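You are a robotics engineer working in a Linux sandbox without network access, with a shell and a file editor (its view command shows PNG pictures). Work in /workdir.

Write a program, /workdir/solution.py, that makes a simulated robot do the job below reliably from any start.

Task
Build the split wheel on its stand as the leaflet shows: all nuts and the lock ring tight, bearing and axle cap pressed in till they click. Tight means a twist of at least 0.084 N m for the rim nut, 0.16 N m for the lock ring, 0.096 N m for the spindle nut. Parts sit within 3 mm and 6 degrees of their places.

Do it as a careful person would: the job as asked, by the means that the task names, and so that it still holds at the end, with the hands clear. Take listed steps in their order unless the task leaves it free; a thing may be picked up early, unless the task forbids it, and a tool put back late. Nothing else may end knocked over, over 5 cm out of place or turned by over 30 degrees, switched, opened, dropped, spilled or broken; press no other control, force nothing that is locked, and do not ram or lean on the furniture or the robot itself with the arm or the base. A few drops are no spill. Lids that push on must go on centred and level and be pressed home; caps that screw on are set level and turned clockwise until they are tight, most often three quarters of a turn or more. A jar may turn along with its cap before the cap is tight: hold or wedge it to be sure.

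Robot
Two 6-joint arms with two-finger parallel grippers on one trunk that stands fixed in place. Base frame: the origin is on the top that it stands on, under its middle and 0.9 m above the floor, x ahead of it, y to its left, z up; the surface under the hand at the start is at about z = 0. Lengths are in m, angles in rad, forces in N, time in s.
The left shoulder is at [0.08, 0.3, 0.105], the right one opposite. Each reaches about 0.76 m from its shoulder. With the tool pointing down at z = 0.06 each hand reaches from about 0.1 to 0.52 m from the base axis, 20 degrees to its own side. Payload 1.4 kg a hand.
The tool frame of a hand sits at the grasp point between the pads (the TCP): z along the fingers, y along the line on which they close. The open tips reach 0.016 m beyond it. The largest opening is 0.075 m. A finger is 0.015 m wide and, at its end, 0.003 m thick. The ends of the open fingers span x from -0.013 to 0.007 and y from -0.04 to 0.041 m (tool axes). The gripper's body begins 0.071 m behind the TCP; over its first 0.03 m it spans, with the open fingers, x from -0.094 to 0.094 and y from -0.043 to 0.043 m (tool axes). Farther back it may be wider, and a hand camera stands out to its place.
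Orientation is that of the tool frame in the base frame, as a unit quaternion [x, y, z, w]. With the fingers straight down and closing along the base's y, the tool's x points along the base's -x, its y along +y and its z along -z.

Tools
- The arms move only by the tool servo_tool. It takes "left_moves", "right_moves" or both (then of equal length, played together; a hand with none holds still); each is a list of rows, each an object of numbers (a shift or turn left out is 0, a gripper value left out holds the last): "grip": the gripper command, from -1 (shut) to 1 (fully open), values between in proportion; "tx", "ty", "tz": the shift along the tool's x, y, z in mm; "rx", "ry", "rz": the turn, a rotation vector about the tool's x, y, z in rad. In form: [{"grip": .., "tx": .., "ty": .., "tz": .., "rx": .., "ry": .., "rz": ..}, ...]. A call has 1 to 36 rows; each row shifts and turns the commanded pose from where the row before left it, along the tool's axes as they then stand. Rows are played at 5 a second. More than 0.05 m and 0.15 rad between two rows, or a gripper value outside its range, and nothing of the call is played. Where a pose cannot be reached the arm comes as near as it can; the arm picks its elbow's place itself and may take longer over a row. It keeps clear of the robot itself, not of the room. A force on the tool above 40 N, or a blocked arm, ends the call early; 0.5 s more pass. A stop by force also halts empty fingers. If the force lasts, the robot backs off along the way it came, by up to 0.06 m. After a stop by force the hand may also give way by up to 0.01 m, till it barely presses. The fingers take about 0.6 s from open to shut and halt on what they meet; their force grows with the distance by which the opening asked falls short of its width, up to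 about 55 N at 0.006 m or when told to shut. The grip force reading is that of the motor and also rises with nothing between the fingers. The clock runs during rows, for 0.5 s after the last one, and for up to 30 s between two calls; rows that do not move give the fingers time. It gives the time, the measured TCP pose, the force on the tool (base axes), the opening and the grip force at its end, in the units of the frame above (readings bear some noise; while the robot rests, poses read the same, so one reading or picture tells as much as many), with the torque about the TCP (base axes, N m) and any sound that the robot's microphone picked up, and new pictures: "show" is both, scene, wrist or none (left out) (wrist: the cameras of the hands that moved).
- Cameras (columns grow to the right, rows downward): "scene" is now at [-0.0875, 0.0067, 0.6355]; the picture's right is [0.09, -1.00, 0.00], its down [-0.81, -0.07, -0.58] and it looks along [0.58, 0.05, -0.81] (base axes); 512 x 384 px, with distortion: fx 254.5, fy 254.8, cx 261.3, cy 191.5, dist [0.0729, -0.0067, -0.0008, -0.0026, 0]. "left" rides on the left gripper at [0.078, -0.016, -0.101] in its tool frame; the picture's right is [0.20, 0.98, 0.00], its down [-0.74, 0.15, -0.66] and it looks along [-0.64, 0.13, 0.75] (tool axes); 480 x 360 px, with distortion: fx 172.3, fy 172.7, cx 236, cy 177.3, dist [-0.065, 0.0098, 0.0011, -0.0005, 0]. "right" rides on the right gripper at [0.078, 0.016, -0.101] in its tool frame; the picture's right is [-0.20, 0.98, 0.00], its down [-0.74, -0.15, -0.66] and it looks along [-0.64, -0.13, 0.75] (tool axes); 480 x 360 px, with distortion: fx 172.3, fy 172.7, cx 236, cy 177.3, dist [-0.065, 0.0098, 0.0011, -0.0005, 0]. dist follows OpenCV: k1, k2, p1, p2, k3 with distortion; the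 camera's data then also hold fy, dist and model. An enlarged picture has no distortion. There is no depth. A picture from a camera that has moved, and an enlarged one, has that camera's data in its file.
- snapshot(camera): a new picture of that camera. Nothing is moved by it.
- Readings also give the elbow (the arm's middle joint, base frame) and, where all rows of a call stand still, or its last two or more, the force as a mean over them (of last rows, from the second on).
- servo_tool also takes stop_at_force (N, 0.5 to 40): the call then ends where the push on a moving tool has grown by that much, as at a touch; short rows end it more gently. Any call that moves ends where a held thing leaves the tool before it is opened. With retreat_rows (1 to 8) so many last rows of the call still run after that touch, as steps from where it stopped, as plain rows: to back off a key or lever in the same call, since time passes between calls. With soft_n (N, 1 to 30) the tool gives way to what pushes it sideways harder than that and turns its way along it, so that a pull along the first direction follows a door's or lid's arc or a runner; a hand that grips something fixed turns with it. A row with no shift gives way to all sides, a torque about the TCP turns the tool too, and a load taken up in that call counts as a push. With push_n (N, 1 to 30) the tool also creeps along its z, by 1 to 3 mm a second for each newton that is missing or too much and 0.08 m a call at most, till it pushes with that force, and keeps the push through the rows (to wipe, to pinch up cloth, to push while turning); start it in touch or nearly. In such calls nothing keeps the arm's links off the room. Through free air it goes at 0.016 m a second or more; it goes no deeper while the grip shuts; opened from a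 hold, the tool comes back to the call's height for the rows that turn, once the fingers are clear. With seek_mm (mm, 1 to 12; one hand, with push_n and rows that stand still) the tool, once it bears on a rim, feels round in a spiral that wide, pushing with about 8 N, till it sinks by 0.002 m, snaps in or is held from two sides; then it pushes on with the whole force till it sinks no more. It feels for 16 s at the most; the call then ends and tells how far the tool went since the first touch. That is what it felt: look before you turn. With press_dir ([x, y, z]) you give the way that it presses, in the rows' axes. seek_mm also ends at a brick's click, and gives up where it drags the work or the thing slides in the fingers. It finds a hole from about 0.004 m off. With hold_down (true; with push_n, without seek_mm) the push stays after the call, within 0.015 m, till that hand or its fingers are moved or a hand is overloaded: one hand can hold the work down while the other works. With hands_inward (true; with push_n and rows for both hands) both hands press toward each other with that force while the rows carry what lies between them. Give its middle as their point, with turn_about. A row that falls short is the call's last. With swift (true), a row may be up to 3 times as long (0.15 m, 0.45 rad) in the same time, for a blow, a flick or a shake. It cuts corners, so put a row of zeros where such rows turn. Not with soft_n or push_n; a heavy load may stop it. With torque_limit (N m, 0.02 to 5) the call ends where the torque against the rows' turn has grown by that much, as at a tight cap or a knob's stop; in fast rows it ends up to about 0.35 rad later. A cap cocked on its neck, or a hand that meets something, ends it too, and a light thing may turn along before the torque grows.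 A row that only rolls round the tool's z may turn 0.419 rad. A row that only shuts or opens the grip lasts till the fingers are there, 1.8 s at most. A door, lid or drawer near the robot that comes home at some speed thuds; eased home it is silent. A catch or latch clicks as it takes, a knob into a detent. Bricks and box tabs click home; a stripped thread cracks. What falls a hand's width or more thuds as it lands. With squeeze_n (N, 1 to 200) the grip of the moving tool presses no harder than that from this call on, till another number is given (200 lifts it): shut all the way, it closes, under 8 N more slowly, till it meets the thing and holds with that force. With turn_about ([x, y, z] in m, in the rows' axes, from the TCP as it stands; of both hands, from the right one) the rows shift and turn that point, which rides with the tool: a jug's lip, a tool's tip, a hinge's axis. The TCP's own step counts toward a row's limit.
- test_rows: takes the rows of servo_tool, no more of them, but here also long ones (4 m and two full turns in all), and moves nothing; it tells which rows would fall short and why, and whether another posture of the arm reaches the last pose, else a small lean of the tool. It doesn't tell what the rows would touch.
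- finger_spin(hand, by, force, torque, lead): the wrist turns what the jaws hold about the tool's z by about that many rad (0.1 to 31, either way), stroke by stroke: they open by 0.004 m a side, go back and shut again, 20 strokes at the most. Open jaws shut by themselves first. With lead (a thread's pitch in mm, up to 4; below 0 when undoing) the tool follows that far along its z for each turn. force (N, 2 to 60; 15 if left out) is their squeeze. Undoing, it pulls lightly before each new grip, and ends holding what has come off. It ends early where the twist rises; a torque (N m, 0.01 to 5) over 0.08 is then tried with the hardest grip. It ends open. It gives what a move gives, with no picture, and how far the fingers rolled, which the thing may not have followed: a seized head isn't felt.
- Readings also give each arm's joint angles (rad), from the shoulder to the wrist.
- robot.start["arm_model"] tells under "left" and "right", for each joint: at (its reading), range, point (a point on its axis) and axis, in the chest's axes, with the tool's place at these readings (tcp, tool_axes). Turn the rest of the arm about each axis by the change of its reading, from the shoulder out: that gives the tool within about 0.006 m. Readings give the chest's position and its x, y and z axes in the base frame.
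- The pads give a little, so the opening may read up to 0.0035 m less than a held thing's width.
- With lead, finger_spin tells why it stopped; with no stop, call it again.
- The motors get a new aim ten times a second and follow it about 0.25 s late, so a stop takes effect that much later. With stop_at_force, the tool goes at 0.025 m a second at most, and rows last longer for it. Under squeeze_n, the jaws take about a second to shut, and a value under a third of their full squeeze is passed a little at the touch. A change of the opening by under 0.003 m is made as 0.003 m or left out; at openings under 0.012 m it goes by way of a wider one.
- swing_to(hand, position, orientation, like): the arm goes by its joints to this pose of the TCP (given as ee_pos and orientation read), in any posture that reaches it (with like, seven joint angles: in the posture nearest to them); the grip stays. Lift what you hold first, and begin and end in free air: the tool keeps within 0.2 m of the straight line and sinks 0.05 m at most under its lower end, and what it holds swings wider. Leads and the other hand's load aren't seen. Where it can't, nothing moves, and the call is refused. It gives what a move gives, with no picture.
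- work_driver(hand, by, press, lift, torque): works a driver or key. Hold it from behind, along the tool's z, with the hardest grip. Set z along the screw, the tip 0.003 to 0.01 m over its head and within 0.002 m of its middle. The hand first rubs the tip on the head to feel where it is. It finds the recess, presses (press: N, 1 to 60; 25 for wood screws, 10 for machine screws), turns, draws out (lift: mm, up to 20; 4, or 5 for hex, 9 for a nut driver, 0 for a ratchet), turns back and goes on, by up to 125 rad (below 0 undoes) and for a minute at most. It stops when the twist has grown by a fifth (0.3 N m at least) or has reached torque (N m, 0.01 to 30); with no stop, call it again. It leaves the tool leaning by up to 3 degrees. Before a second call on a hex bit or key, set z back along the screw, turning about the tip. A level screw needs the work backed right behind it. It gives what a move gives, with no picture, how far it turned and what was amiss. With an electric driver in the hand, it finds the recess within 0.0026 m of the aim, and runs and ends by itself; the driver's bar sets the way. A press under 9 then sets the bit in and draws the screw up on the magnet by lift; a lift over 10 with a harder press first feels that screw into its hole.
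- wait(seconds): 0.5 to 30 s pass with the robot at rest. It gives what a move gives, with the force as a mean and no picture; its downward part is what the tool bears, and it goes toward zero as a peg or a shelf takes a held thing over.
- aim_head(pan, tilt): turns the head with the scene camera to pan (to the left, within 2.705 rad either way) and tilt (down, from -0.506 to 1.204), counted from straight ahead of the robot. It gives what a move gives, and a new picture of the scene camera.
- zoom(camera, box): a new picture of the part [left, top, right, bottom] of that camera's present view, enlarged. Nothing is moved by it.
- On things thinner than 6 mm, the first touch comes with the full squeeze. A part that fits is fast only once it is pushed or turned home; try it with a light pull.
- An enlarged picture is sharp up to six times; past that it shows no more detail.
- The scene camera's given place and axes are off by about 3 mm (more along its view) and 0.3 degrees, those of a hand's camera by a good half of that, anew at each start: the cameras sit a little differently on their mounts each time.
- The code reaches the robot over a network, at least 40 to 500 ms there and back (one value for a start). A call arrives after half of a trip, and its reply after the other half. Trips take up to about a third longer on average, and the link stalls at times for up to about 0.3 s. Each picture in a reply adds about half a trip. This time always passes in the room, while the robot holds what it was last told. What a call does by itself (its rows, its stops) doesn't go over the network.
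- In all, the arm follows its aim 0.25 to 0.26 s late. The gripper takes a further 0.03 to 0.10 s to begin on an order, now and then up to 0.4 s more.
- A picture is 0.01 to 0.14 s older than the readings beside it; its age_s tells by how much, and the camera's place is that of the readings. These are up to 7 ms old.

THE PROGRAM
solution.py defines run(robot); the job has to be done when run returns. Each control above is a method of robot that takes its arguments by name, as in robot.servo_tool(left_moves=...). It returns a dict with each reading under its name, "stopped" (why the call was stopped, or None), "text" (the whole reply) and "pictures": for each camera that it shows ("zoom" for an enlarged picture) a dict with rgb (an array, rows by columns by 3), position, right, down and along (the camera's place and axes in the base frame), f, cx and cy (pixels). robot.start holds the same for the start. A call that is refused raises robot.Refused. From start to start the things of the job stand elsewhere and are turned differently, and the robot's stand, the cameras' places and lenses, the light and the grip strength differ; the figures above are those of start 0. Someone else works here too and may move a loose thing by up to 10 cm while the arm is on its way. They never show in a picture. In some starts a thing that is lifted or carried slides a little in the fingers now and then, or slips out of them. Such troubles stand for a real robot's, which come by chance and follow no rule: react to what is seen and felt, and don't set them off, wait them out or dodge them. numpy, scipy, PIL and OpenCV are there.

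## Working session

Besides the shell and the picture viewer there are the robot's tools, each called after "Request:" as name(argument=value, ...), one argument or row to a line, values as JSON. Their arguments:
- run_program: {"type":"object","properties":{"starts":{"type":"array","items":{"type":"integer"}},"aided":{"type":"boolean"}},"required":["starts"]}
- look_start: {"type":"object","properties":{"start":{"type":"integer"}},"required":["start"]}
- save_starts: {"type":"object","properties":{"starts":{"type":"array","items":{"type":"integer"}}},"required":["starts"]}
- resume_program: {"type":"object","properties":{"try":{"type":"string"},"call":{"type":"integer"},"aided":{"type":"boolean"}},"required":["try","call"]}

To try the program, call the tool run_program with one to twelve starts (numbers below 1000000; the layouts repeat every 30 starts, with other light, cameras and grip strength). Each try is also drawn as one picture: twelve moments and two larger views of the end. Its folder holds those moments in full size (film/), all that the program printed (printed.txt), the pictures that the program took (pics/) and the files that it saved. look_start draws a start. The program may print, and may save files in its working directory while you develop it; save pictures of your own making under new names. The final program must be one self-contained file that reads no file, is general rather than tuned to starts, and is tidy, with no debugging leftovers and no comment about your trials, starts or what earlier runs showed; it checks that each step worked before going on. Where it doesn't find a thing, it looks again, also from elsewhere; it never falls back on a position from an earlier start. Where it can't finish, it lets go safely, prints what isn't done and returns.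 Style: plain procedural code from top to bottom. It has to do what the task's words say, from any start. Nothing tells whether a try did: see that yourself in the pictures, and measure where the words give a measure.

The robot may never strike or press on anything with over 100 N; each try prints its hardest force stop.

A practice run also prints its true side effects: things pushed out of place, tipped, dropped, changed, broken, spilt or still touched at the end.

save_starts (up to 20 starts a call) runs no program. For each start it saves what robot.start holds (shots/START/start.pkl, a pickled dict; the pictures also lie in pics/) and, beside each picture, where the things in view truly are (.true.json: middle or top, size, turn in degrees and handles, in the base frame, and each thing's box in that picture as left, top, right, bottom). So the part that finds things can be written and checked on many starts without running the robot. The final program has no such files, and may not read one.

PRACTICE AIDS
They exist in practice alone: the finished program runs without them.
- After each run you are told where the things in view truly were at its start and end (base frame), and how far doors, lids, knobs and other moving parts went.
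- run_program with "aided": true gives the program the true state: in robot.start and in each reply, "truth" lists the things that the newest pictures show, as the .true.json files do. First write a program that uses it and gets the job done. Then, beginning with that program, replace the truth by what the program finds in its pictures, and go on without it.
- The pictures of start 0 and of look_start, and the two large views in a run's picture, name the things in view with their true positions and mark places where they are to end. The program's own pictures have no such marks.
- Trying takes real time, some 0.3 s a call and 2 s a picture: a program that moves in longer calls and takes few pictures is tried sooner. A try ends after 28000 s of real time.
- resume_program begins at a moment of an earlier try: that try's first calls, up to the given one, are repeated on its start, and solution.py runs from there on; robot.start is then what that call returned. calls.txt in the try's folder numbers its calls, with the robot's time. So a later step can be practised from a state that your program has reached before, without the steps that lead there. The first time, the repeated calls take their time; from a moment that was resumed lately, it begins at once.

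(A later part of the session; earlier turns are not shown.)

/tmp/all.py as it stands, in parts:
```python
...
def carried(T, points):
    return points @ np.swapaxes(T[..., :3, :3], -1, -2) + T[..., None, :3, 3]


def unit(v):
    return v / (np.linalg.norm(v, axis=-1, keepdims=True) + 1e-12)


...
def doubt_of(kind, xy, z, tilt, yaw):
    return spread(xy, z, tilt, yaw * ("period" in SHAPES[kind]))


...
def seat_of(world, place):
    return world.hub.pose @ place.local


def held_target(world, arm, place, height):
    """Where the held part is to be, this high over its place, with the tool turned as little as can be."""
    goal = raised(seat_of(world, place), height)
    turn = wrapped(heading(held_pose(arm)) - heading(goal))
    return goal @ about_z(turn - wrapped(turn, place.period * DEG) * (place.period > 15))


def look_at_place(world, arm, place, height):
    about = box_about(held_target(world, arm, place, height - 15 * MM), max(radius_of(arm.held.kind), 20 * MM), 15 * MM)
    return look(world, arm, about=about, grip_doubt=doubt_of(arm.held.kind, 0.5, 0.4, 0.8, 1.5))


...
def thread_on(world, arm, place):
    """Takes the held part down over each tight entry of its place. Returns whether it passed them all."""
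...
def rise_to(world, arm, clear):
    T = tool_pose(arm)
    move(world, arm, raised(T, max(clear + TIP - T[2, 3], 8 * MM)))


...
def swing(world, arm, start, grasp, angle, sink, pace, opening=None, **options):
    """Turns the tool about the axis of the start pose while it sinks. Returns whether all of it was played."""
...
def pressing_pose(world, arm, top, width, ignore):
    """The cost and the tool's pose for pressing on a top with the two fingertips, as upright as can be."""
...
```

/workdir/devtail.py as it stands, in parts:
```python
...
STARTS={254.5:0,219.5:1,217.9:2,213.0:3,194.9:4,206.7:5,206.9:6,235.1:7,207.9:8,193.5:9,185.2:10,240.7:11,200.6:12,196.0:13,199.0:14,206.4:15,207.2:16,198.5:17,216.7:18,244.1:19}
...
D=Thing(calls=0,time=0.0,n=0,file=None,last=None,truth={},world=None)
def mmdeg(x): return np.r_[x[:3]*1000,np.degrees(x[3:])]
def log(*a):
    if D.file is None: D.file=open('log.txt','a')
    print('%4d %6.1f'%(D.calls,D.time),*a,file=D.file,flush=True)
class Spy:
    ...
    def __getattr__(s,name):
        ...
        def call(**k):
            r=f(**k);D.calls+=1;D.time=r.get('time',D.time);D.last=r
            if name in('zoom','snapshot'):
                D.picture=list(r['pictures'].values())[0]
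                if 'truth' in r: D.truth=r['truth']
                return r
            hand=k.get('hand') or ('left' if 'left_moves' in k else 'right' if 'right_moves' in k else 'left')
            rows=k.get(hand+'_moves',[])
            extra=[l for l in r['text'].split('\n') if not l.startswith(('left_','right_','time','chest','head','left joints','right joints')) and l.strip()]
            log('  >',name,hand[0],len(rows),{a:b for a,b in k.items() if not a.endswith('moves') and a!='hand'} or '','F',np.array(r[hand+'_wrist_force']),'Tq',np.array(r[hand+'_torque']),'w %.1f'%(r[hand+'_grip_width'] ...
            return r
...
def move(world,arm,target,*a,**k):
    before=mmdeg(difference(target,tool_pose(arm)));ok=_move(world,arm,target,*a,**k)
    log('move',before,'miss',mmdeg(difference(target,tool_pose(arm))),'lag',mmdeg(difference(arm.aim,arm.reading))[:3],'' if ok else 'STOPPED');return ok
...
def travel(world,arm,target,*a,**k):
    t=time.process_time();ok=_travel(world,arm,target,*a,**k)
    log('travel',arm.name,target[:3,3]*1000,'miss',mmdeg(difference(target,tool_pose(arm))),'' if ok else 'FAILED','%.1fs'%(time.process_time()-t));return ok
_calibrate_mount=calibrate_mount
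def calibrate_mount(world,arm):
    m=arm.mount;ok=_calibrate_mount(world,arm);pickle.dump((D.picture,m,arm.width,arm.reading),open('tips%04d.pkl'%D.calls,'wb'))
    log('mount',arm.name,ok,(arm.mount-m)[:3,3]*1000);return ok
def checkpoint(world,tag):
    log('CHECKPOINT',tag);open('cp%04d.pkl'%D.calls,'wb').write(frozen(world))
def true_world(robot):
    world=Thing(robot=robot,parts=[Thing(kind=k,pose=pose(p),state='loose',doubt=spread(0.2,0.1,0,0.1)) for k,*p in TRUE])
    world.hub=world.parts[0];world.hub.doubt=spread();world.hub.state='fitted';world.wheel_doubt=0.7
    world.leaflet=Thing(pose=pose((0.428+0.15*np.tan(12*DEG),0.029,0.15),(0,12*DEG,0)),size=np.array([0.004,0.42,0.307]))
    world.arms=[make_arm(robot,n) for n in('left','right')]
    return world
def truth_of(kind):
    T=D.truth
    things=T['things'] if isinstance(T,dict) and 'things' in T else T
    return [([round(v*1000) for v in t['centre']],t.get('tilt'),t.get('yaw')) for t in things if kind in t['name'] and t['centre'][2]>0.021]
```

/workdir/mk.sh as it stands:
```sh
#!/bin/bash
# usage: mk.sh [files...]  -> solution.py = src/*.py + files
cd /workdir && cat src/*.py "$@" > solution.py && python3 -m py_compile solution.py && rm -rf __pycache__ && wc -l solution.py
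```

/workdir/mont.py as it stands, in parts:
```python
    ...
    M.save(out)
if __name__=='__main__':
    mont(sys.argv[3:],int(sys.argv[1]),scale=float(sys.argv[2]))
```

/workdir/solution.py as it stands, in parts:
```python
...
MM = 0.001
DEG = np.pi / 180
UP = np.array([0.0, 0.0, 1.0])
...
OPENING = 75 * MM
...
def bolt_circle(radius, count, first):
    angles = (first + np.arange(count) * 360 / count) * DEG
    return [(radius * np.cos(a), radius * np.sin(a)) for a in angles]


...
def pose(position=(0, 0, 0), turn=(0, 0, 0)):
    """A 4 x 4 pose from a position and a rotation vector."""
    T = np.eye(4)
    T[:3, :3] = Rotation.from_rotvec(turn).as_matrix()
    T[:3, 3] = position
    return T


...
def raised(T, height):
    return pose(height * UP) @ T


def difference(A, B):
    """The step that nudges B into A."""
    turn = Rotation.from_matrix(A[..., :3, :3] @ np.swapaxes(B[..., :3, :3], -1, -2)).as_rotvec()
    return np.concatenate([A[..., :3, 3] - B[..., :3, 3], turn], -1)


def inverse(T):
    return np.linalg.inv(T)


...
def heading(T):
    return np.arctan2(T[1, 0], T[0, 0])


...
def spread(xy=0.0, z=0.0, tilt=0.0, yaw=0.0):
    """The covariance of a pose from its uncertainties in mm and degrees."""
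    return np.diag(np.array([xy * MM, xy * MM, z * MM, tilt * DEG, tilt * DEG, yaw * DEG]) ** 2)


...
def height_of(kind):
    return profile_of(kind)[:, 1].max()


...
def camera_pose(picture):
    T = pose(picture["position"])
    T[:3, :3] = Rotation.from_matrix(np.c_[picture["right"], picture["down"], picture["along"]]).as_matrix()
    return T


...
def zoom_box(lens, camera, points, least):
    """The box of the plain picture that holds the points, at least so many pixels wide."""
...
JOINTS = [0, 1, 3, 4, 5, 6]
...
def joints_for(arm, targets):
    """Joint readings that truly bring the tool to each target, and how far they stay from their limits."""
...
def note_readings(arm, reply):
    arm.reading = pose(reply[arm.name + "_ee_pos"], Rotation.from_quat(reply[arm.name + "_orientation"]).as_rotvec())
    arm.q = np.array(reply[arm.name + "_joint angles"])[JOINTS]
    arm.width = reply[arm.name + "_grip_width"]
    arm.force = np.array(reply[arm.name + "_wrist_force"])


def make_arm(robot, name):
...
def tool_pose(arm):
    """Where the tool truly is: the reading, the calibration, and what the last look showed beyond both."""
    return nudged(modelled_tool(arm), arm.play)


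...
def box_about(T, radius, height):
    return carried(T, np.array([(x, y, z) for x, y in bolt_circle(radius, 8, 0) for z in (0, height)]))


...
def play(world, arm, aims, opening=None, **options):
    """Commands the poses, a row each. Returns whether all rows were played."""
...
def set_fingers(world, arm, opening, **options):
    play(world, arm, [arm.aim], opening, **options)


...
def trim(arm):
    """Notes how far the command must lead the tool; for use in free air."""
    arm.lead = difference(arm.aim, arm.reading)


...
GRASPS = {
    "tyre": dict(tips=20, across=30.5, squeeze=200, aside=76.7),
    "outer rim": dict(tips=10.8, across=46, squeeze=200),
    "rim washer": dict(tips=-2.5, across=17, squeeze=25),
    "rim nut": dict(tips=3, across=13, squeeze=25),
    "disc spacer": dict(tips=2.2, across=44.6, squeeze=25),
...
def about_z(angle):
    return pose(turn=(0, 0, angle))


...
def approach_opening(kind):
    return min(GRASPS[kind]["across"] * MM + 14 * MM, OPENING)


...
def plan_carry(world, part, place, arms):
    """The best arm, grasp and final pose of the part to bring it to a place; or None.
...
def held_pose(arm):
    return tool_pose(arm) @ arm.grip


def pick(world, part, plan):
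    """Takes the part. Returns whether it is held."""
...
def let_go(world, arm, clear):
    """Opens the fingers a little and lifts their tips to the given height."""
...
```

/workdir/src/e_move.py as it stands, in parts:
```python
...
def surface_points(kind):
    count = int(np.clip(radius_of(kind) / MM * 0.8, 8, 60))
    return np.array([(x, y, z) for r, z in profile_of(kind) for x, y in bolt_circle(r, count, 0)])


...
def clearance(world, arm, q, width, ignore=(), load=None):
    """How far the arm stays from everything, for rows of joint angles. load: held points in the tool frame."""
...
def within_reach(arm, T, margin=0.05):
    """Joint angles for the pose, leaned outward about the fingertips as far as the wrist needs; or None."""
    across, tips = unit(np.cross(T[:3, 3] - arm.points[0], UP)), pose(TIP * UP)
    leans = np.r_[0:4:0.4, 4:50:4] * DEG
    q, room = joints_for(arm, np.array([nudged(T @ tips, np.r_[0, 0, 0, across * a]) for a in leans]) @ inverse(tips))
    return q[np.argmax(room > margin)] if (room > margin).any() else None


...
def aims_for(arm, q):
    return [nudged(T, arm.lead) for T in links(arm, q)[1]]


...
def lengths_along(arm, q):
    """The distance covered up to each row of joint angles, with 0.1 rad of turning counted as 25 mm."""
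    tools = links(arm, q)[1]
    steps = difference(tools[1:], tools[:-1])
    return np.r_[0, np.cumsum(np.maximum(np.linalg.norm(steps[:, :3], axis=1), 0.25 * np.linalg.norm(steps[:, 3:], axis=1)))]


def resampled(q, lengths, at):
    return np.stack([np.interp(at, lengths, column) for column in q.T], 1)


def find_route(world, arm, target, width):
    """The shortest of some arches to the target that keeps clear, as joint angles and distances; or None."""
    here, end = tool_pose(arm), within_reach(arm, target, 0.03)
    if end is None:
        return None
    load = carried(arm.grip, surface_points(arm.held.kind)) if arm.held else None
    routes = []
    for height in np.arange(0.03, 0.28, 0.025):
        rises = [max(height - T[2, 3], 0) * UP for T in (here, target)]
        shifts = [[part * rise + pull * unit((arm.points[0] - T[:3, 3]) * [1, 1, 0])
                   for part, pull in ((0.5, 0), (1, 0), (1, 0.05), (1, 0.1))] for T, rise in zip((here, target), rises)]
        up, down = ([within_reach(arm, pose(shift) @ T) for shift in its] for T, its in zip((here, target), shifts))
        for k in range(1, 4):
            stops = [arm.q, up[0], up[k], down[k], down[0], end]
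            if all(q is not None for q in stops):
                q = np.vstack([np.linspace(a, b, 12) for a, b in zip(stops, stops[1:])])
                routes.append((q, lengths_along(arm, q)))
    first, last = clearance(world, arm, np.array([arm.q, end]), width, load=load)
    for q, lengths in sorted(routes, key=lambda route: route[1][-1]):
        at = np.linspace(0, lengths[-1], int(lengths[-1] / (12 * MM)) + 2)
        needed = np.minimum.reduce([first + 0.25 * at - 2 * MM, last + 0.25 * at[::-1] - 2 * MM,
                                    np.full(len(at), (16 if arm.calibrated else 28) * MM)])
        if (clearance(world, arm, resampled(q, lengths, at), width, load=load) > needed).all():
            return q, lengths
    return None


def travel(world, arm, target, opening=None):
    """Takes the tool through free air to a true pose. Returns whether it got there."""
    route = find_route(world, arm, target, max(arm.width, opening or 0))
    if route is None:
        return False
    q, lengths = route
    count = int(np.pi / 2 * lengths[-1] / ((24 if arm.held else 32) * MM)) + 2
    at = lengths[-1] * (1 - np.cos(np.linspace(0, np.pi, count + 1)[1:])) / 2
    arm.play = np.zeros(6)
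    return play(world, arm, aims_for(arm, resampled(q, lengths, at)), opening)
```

```bash
cd /workdir && python3 - <<'EOF'
s=open('devtail.py').read()
s=s.replace('''def truth_of(kind):''','''_sink_to=sink_to
def sink_to(world,arm,place,height,beyond):
    ok=_sink_to(world,arm,place,height,beyond)
    log('SINK',arm.held.kind,ok,'to %.1f'%(height*1000),mmdeg(difference(held_pose(arm),held_target(world,arm,place,0))));return ok
_line_up=line_up
def line_up(world,arm,place,height,tol):
    n=D.calls;ok=_line_up(world,arm,place,height,tol)
    log('LINED',arm.held.kind,ok,'calls',D.calls-n,mmdeg(difference(held_pose(arm),held_target(world,arm,place,height))));return ok
_feel_round=feel_round
def feel_round(world,arm,shift,*a):
    log('FEEL',mmdeg(shift));_feel_round(world,arm,shift,*a)
def truth_of(kind):''')
s=s.replace("return [([round(v*1000) for v in t['centre']],t.get('tilt'),t.get('yaw')) for t in things if kind in t['name'] and t['centre'][2]>0.021]","return [([round(v*1000) for v in t['centre']],t.get('tilt'),t.get('yaw')) for t in things if kind in t['name'] and t['centre'][2]>0.03]")
open('devtail.py','w').write(s)
EOF
cat > exp2.py <<'EOF'
def P(seat,gates,top=127,xy=(0,0),period=15,drop=0,sweep=0,**k):
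    return Thing(local=pose((*xy,seat*MM)),rise=(top+6-seat)*MM,gates=[(g-seat)*MM for g in gates],top=(top-seat)*MM,period=period,drop=drop*MM,sweep=sweep,**k)
def down(p,yaw,pitch=0): return pose(p,(0,0,yaw))@pose(turn=(0,np.pi-pitch,0))
studs=bolt_circle(.05,4,45)
PL={'tyre':lambda i:P(18.4,[50.4],drop=13),'outer rim':lambda i:P(50.4,[95.2,73.3],period=90),
 'rim washer':lambda i:P(59.4,[73.3],73.3,studs[i],drop=3.5),'rim nut':lambda i:P(61.4,[73.3],73.3,studs[i],sweep=180,pitch=1.25*MM),
 'disc spacer':lambda i:P(69.4,[95.2]),'brake rotor':lambda i:P(77.4,[95.2]),'lock ring':lambda i:P(86.4,[95.2],sweep=180,pitch=1*MM),
 'spacer tube':lambda i:P(49,[127],drop=18.5),'hub bearing':lambda i:P(87,[127],drop=7),'axle spacer':lambda i:P(95,[127]),
 'wide washer':lambda i:P(105,[127]),'spindle nut':lambda i:P(108,[127],sweep=180,pitch=1.25*MM),'axle cap':lambda i:P(117,[127])}
def refind_truth(world):
    world.robot.snapshot(camera='scene');T=D.truth;things=T['things'] if isinstance(T,dict) and 'things' in T else T
    for p in world.parts:
        if p.state=='loose':
            c=[np.array(t['centre']) for t in things if p.kind in t['name']]
            c=[x for x in c if all(np.linalg.norm(x[:2]-o.pose[:2,3])>0.004 for o in world.parts if o is not p and o.kind==p.kind)]
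            if len(c)==1 and np.linalg.norm(c[0][:2]-p.pose[:2,3])>0.003:
                t=[t for t in things if np.allclose(t['centre'],c[0])][0]
                log('MOVED',p.kind,c[0],t);p.pose=pose((*c[0][:2],t['foot_top_z'][0]),(0,0,(t['yaw']+90)*DEG))
def dev_screw(world,arm,place,plan,limit):
    nut=arm.held;kind=nut.kind;nut.pose=held_pose(arm);grasp=inverse(arm.grip);sweep=place.sweep*DEG;bias=2*MM
    base=None;top=0
    for stroke in range(34):
        seat=seat_of(world,place);left=nut.pose[2,3]-seat[2,3]
        start=pose(seat[:3,3]+(left-bias)*UP,(0,0,heading(plan.goal)));drop=place.pitch*place.sweep/360
        log('STROKE',stroke,'left %.2f'%(left*1000),'nut',mmdeg(difference(nut.pose,seat)),truth_of(kind),'hub',truth_of('inner rim'))
        done=False;turned=0
        if left>drop+0.7*MM:
            ok=swing(world,arm,start,grasp,-sweep,drop,0.3 if stroke%2 else 0.14);turned=sweep
        else:
            checkpoint(world,'near')
            for k in range(12):
                ok=swing(world,arm,start@about_z(-turned),grasp,-sweep/12,0,0.07);turned+=sweep/12
                tq=D.last[arm.name+'_torque'][2];top=max(top,abs(tq))
                log('CURVE',round(turned/DEG),'Tz',tq,'lag %.1f'%(difference(arm.aim,arm.reading)[5]/DEG),'w %.1f'%(arm.width*1000))
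                if abs(tq)>limit or 'crack' in arm.said or not ok: done=True;break
        if arm.held: arm.held=None;nut.state='fitted'
        nut.pose=pose(seat[:3,3]+(left-drop*turned/sweep)*UP,(0,0,heading(start)-turned))
        grasp=raised(plan.grasp,2.5*MM);bias=0
        start=pose(nut.pose[:3,3],(0,0,heading(plan.goal)))
        swing(world,arm,start@about_z(-turned),grasp,turned,0,0.3,opening=GRASPS[kind]['across']*MM+12*MM)
        for attempt in range(3):
            world.wheel_doubt=3
            fit=look(world,arm,nut,spread(0.3,2,0.5,8));world.wheel_doubt=0.7
            target=pose(nut.pose[:3,3],(0,0,heading(plan.goal)))@grasp
            miss=difference(target,tool_pose(arm))
            log('regrip',fit.seen,mmdeg(miss))
            if np.abs(miss[:3]).max()<1.5*MM: break
            trim(arm);move(world,arm,target)
        if done: break
        set_fingers(world,arm,0,squeeze_n=200 if left<2*drop+0.7*MM else 25)
    log('SCREWED',mmdeg(difference(nut.pose,seat)),top,truth_of(kind),'hub',truth_of('inner rim'))
    rise_to(world,arm,seat[2,3]+place.top+8*MM)
def dev_press(world,arm,part,place,width):
    seat=seat_of(world,place)
    for force in (10,20,30):
        top=np.r_[seat[:2,3],part.pose[2,3]+height_of(part.kind)]
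        cost,T=pressing_pose(world,arm,top,width,[part]+[world.hub]*(width==0));log('PRESSPOSE',cost,T[:3,3],T[:3,2])
        if force==10:
            rise_to(world,arm,0.15);assert travel(world,arm,raised(T,0.150-top[2]),width),'travel'
        for h in (max(0.140-top[2],6*MM),4*MM):
            for attempt in range(4):
                look(world,arm,part,spread(0.3,1.5,1,0))
                miss=difference(raised(T,h),tool_pose(arm))
                if np.abs(miss[:2]).max()<0.8*MM and abs(miss[2])<2*MM: break
                trim(arm);move(world,arm,raised(T,h),run_up=miss[2]>-8*MM)
        checkpoint(world,'press')
        move(world,arm,raised(T,-2*MM));before=tool_pose(arm)
        play(world,arm,[arm.aim]*15,push_n=force,press_dir=(-arm.aim[2,:3]).tolist());said=arm.said
        log('PUSHED',force,mmdeg(difference(tool_pose(arm),before)),said[-300:].replace('\n',' | '))
        look(world,arm,part,spread(0.3,3,1,0))
        arm.aim=arm.reading;arm.lead=np.zeros(6);move(world,arm,raised(tool_pose(arm),10*MM))
        look(world,arm,part,spread(0.3,3,1,0));log('PRESSED',mmdeg(difference(part.pose,seat)),truth_of(part.kind))
        if 'click' in said: break
    rise_to(world,arm,0.15)
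def carry(world,kind,index=0,limit=0.6):
    place=PL[kind](index);checkpoint(world,kind)
    for attempt in range(3):
        part=[p for p in world.parts if p.kind==kind and p.state=='loose'][0]
        place.pose=seat_of(world,place)
        t=time.process_time();plan=plan_carry(world,part,place,world.arms[:1]);arm=plan.arm
        log('PLAN',kind,arm.name,plan.cost,plan.pitch/DEG,'%.1fs'%(time.process_time()-t))
        if pick(world,part,plan): break
        log('PICK FAILED');assert arm.held is None
        set_fingers(world,arm,approach_opening(kind));rise_to(world,arm,0.08);refind_truth(world)
    log('grip',mmdeg(difference(arm.grip,inverse(plan.grasp))),'true',truth_of(kind),held_pose(arm)[:3,3]*1000)
    assert travel(world,arm,raised(plan.goal,place.rise)@inverse(arm.grip)),'travel'
    if place.top>place.gates[0]+MM: assert line_up(world,arm,place,place.rise,2*MM),'line'
    assert thread_on(world,arm,place),'thread'
    checkpoint(world,kind+' threaded')
    if place.sweep: return dev_screw(world,arm,place,plan,limit)
    if place.drop: 
        move(world,arm,held_target(world,arm,place,place.drop)@inverse(arm.grip),6*MM);look_at_place(world,arm,place,place.drop)
    else: sink_to(world,arm,place,1.5*MM,4*MM)
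    log('at release',mmdeg(difference(held_pose(arm),held_target(world,arm,place,0))))
    seat=held_target(world,arm,place,0)
    let_go(world,arm,seat[2,3]+place.top+8*MM);part.state='fitted';part.pose=raised(seat,4*MM*(kind in('hub bearing','axle cap')))
    fit=look(world,arm,part,doubt_of(kind,0.5,4,1,2))
    log('RESULT',part.kind,fit.seen,mmdeg(difference(part.pose,seat)),truth_of(part.kind))
    if kind in('hub bearing','axle cap'): dev_press(world,arm,part,place,16*MM*(kind=='hub bearing'))
def survey_tiles(world):
    lens=world.robot.aim_head(pan=0,tilt=1.0)['pictures']['scene'];tiles=[]
    for x in (0.2,0.4):
        for y in np.arange(-0.4,0.41,0.2):
            pts=[(x+a,y+b,0) for a in(-.105,.105) for b in(-.105,.105)]
            tiles.append(world.robot.zoom(camera='scene',box=zoom_box(lens,camera_pose(lens),pts,86))['pictures']['zoom'])
    pickle.dump((lens,tiles,D.truth),open('survey.pkl','wb'))
def prologue(world):
    left,right=world.arms
    travel(world,right,down((0.17,-0.47,0.17),-1.0,0.15));calibrate_mount(world,right)
    travel(world,left,down((0.17,0.47,0.15),1.0,0.15));calibrate_mount(world,left)
    survey_tiles(world)
    for p,yaw in(((0.27,0.27,0.15),-0.3),((0.25,0.14,0.17),-0.8)):
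        travel(world,left,down(p,yaw,0.15));look(world,left,about=box_about(pose((p[0]+0.05,p[1]-0.03,0.01)),0.1,0.05))
    left.calibrated=True
JOBS={0:[('outer rim',),('rim washer',1),('rim nut',1)],1:[('outer rim',),('rim washer',0),('rim nut',0,1.5)],
 2:[('spacer tube',),('hub bearing',),('axle spacer',),('wide washer',)],3:[('hub bearing',),('axle spacer',),('wide washer',),('spindle nut',)],
 4:[('outer rim',),('disc spacer',),('brake rotor',),('lock ring',)],5:[('tyre',),('outer rim',),('disc spacer',),('brake rotor',),('lock ring',0,1.5)],
 6:[('tyre',),('outer rim',)]+[('rim washer',i) for i in range(4)],7:[('axle cap',),('disc spacer',)]}
def run(robot):
    S=STARTS[round(robot.start['pictures']['scene']['f'],1)]
    world=true_world(Spy(robot))
    try:
        prologue(world)
        for job in JOBS.get(S,[]): carry(world,*job)
    except Exception:
        log(traceback.format_exc());print(traceback.format_exc()[-400:])
    checkpoint(world,'end')
EOF
cat > mock.py <<'EOF'
"""offline smoke test: ideal arm, no vision. usage: mock.py START"""
import sys,os,pickle
import numpy as np
src=open('/workdir/solution.py').read()
G={'__name__':'sol'};exec(compile(src,'/workdir/solution.py','exec'),G);globals().update({k:v for k,v in G.items() if not k.startswith('__')})
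os.makedirs('/tmp/mock',exist_ok=True);os.chdir('/tmp/mock');open('log.txt','w').close()
start=pickle.load(open('/workdir/shots/%s/start.pkl'%sys.argv[1],'rb'))
class Robot:
    Refused=RuntimeError
    def __init__(s):
        s.start=start;s.arms={n:make_arm(s,n) for n in('left','right')};s.t=0;s.state=dict(start)
    def reply(s,**k): return dict(s.state,time=s.t,stopped=None,text='',truth=[],**k)
    def servo_tool(s,**k):
        for n,a in s.arms.items():
            rows=k.get(n+'_moves')
            if not rows: continue
            assert 1<=len(rows)<=36
            for r in rows:
                t=np.array([r.get(x,0) for x in('tx','ty','tz')])*MM;w=np.array([r.get(x,0) for x in('rx','ry','rz')]);m=3 if k.get('swift') else 1
                assert np.linalg.norm(t)<=0.05*m and np.linalg.norm(w)<=0.15*m,(t,w)
                a.aim=a.aim@pose(t,w)
                if 'grip' in r: a.width=(r['grip']+1)/2*OPENING
            q,room=joints_for(a,a.aim)
            if room[0]<-0.005: print('MOCK out of reach',room,a.aim[:3,3])
            s.t+=0.8+0.2*len(rows);q7=np.zeros(7);q7[JOINTS]=q[0]
            w=a.width
            if w==0 and G.get('NEAR'): w=(GRASPS[G['NEAR'].kind]['across']-1.5)*MM
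            s.state.update({n+'_ee_pos':a.aim[:3,3].tolist(),n+'_orientation':Rotation.from_matrix(a.aim[:3,:3]).as_quat().tolist(),n+'_joint angles':q7.tolist(),n+'_grip_width':w})
        return s.reply()
    def aim_head(s,**k): return s.reply()
    def wait(s,**k): return s.reply()
    def zoom(s,**k): return dict(pictures={'zoom':start['pictures']['scene']},truth=[])
    snapshot=zoom
def look(world,arm,part=None,doubt=None,about=None,grip_doubt=None):
    if part: G['NEAR']=part
    world.robot._r.t+=1
    return Thing(seen=bool(part),holding=bool(arm.held),match=1,count=100)
G['look']=look;G['calibrate_mount']=lambda w,a:True
if len(sys.argv)>2: exec(sys.argv[2],G)
r=Robot();G['run'](r);print('time',r.t)
EOF
./mk.sh devtail.py exp2.py && for s in 0 2 3 5 6 7; do echo == $s; python3 mock.py $s; grep -E "PLAN|FAILED|STOPPED|PRESSPOSE" /tmp/mock/log.txt; done
```

```text
1318 solution.py
== 0
time 951.7999999999923
  15   15.4 PLAN outer rim left 2.160806856526638 28.0 0.3s
  28   61.6 PLAN rim washer left 1.5352614052200428 0.0 0.5s
  38   94.6 PLAN rim nut left 3.6384150335561833 22.0 0.3s
== 2
time 198.59999999999994
  15   15.4 PLAN spacer tube left 2.1225874706742807 16.0 0.5s
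  25   48.6 PLAN hub bearing left 2.1893506510964054 10.0 0.7s
  35   79.0 PRESSPOSE 5.906355608529526 [0.32 0.09 0.12] [0.02 -0.02 -1.0]
  42   98.8 PRESSPOSE 5.906355608529526 [0.32 0.09 0.12] [0.02 -0.02 -1.0]
  47  117.0 PRESSPOSE 5.906355608529526 [0.32 0.09 0.12] [0.02 -0.02 -1.0]
  53  138.4 PLAN axle spacer left 4.12554914602174 16.0 0.5s
  63  168.8 PLAN wide washer left 1.260191207949947 10.0 0.6s
== 3
time 822.3999999999943
  15   15.4 PLAN hub bearing left 2.1893268488691717 10.0 0.5s
  25   45.8 PRESSPOSE 5.905627819145539 [0.32 0.09 0.12] [0.02 -0.02 -1.0]
  32   65.6 PRESSPOSE 5.905627819145539 [0.32 0.09 0.12] [0.02 -0.02 -1.0]
  37   83.8 PRESSPOSE 5.905627819145539 [0.32 0.09 0.12] [0.02 -0.02 -1.0]
  43  105.2 PLAN axle spacer left 4.125554169459457 16.0 0.5s
  53  135.8 PLAN wide washer left 1.2601810777566262 10.0 0.6s
  63  164.6 PLAN spindle nut left 3.945112115959111 0.0 0.3s
== 5
ecent call last):
  File "/workdir/solution.py", line 1315, in run
    for job in JOBS.get(S,[]): carry(world,*job)
                               ~~~~~^^^^^^^^^^^^
  File "/workdir/solution.py", line 1277, in carry
    assert travel(world,arm,raised(plan.goal,place.rise)@inverse(arm.grip)),'travel'
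           ~~~~~~^^^^^^^^^^^^^^^^^^^^^^^^^^^^^^^^^^^^^^^^^^^^^^^^^^^^^^^^^^
AssertionError: travel

time 117.99999999999999
  15   15.4 PLAN tyre left 1.604503487327888 10.0 1.6s
  26   53.8 PLAN outer rim left 2.16078899521665 28.0 0.3s
  39  101.2 PLAN disc spacer left 2.179734550883487 10.0 0.7s
  44  117.0 travel left [312.4 93.6 160.2] miss [67.8 101.4 106.0 0.00 0.00 60.0] FAILED 0.8s
== 6
time 242.2
  15   15.4 PLAN tyre left 1.605337306335512 10.0 0.9s
  26   53.8 PLAN outer rim left 2.16080026374649 28.0 0.3s
  39  101.2 PLAN rim washer left 1.3683437928369477 0.0 0.6s
  49  135.4 PLAN rim washer left 1.5363170919017823 0.0 0.5s
  59  168.4 PLAN rim washer left 1.3499436077113791 0.0 0.5s
  69  202.6 PLAN rim washer left 1.5749914690443676 0.0 0.5s
== 7
time 128.39999999999998
  15   15.4 PLAN axle cap left 3.636027498107535 35.0 0.2s
  25   46.8 PRESSPOSE 1.2665202115320484 [0.32 0.09 0.16] [0.12 -0.12 -0.98]
  30   61.8 PRESSPOSE 1.2665202115320484 [0.32 0.09 0.16] [0.12 -0.12 -0.98]
  34   76.2 PRESSPOSE 1.2665202115320484 [0.32 0.09 0.16] [0.12 -0.12 -0.98]
  39   93.2 PLAN disc spacer left 1.750621495056349 10.0 0.7s
```

```bash
cd /workdir && python3 - <<'EOF'
s=open('src/e_move.py').read()
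old=s[s.index("def find_route"):s.index("def travel")]
new='''def way_up(world, arm, T, height):
    """Joint angles half way up from a pose to a height, and at that height ever nearer to the shoulder."""
    rise, from_hub = max(height - T[2, 3], 0) * UP, (T[:3, 3] - world.hub.pose[:3, 3]) * [1, 1, 0]
    aside = 15 * MM * unit(from_hub) * (T[2, 3] < 0.07 and 0.09 < np.linalg.norm(from_hub) < 0.16)
    inward = unit((arm.points[0] - T[:3, 3]) * [1, 1, 0])
    return [within_reach(arm, pose(aside + share * rise + pull * inward) @ T)
            for share, pull in ((0.5, 0), (1, 0), (1, 0.05), (1, 0.1))]


def find_route(world, arm, target, width):
    """The shortest of some arches to the target that keeps well clear, else the clearest; or None.

    A route is given as rows of joint angles and the distance up to each.
    """
    here, end = tool_pose(arm), within_reach(arm, target, 0.03)
    if end is None:
        return None
    load = carried(arm.grip, surface_points(arm.held.kind)) if arm.held else None
    routes = []
    for height in np.arange(0.03, 0.28, 0.025):
        up, down = way_up(world, arm, here, height), way_up(world, arm, target, height)
        for k in range(1, 4):
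            stops = [arm.q, up[0], up[k], down[k], down[0], end]
            if all(q is not None for q in stops):
                q = np.vstack([np.linspace(a, b, 12) for a, b in zip(stops, stops[1:])])
                routes.append((q, lengths_along(arm, q)))
    first, last = clearance(world, arm, np.array([arm.q, end]), width, load=load)
    best, least = None, -8 * MM
    for q, lengths in sorted(routes, key=lambda route: route[1][-1]):
        at = np.linspace(0, lengths[-1], int(lengths[-1] / (12 * MM)) + 2)
        needed = np.minimum.reduce([first + 0.25 * at - 2 * MM, last + 0.25 * at[::-1] - 2 * MM,
                                    np.full(len(at), (16 if arm.calibrated else 28) * MM)])
        gaps = clearance(world, arm, resampled(q, lengths, at), width, load=load)
        spare = (gaps - needed).min()
        if spare > 0:
            return q, lengths
        if spare > least + MM and gaps.min() > min(first, last, 6 * MM) - 2 * MM:
            best, least = (q, lengths), spare
    return best


'''
s=s.replace(old,new)
s=s.replace('''    arm.play = np.zeros(6)
    return play(world, arm, aims_for(arm, resampled(q, lengths, at)), opening)''','''    arm.play = np.zeros(6)
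    return play(world, arm, aims_for(arm, resampled(q, lengths, at)), opening)''')
open('src/e_move.py','w').write(s)
EOF
./mk.sh devtail.py exp2.py && for s in 4 5; do echo == $s; python3 mock.py $s; grep -E "PLAN|FAILED|STOPPED|PRESSPOSE" /tmp/mock/log.txt; done
```

```text
1332 solution.py
== 4
time 1069.3999999999899
  15   15.4 PLAN outer rim left 2.160791097188434 28.0 0.4s
  28   61.6 PLAN disc spacer left 2.0691935802501833 10.0 1.1s
  39   97.4 PLAN brake rotor left 2.632275809657936 35.0 0.2s
  50  136.8 PLAN lock ring left 2.445925451885867 0.0 0.3s
== 5
time 1111.7999999999888
  15   15.4 PLAN tyre left 1.604503487327888 10.0 0.8s
  26   53.8 PLAN outer rim left 2.16078899521665 28.0 0.2s
  39  101.2 PLAN disc spacer left 2.179734550883487 10.0 0.4s
  50  139.8 PLAN brake rotor left 2.6300412978035657 35.0 0.2s
  61  179.2 PLAN lock ring left 2.4342431168007996 0.0 0.3s
```

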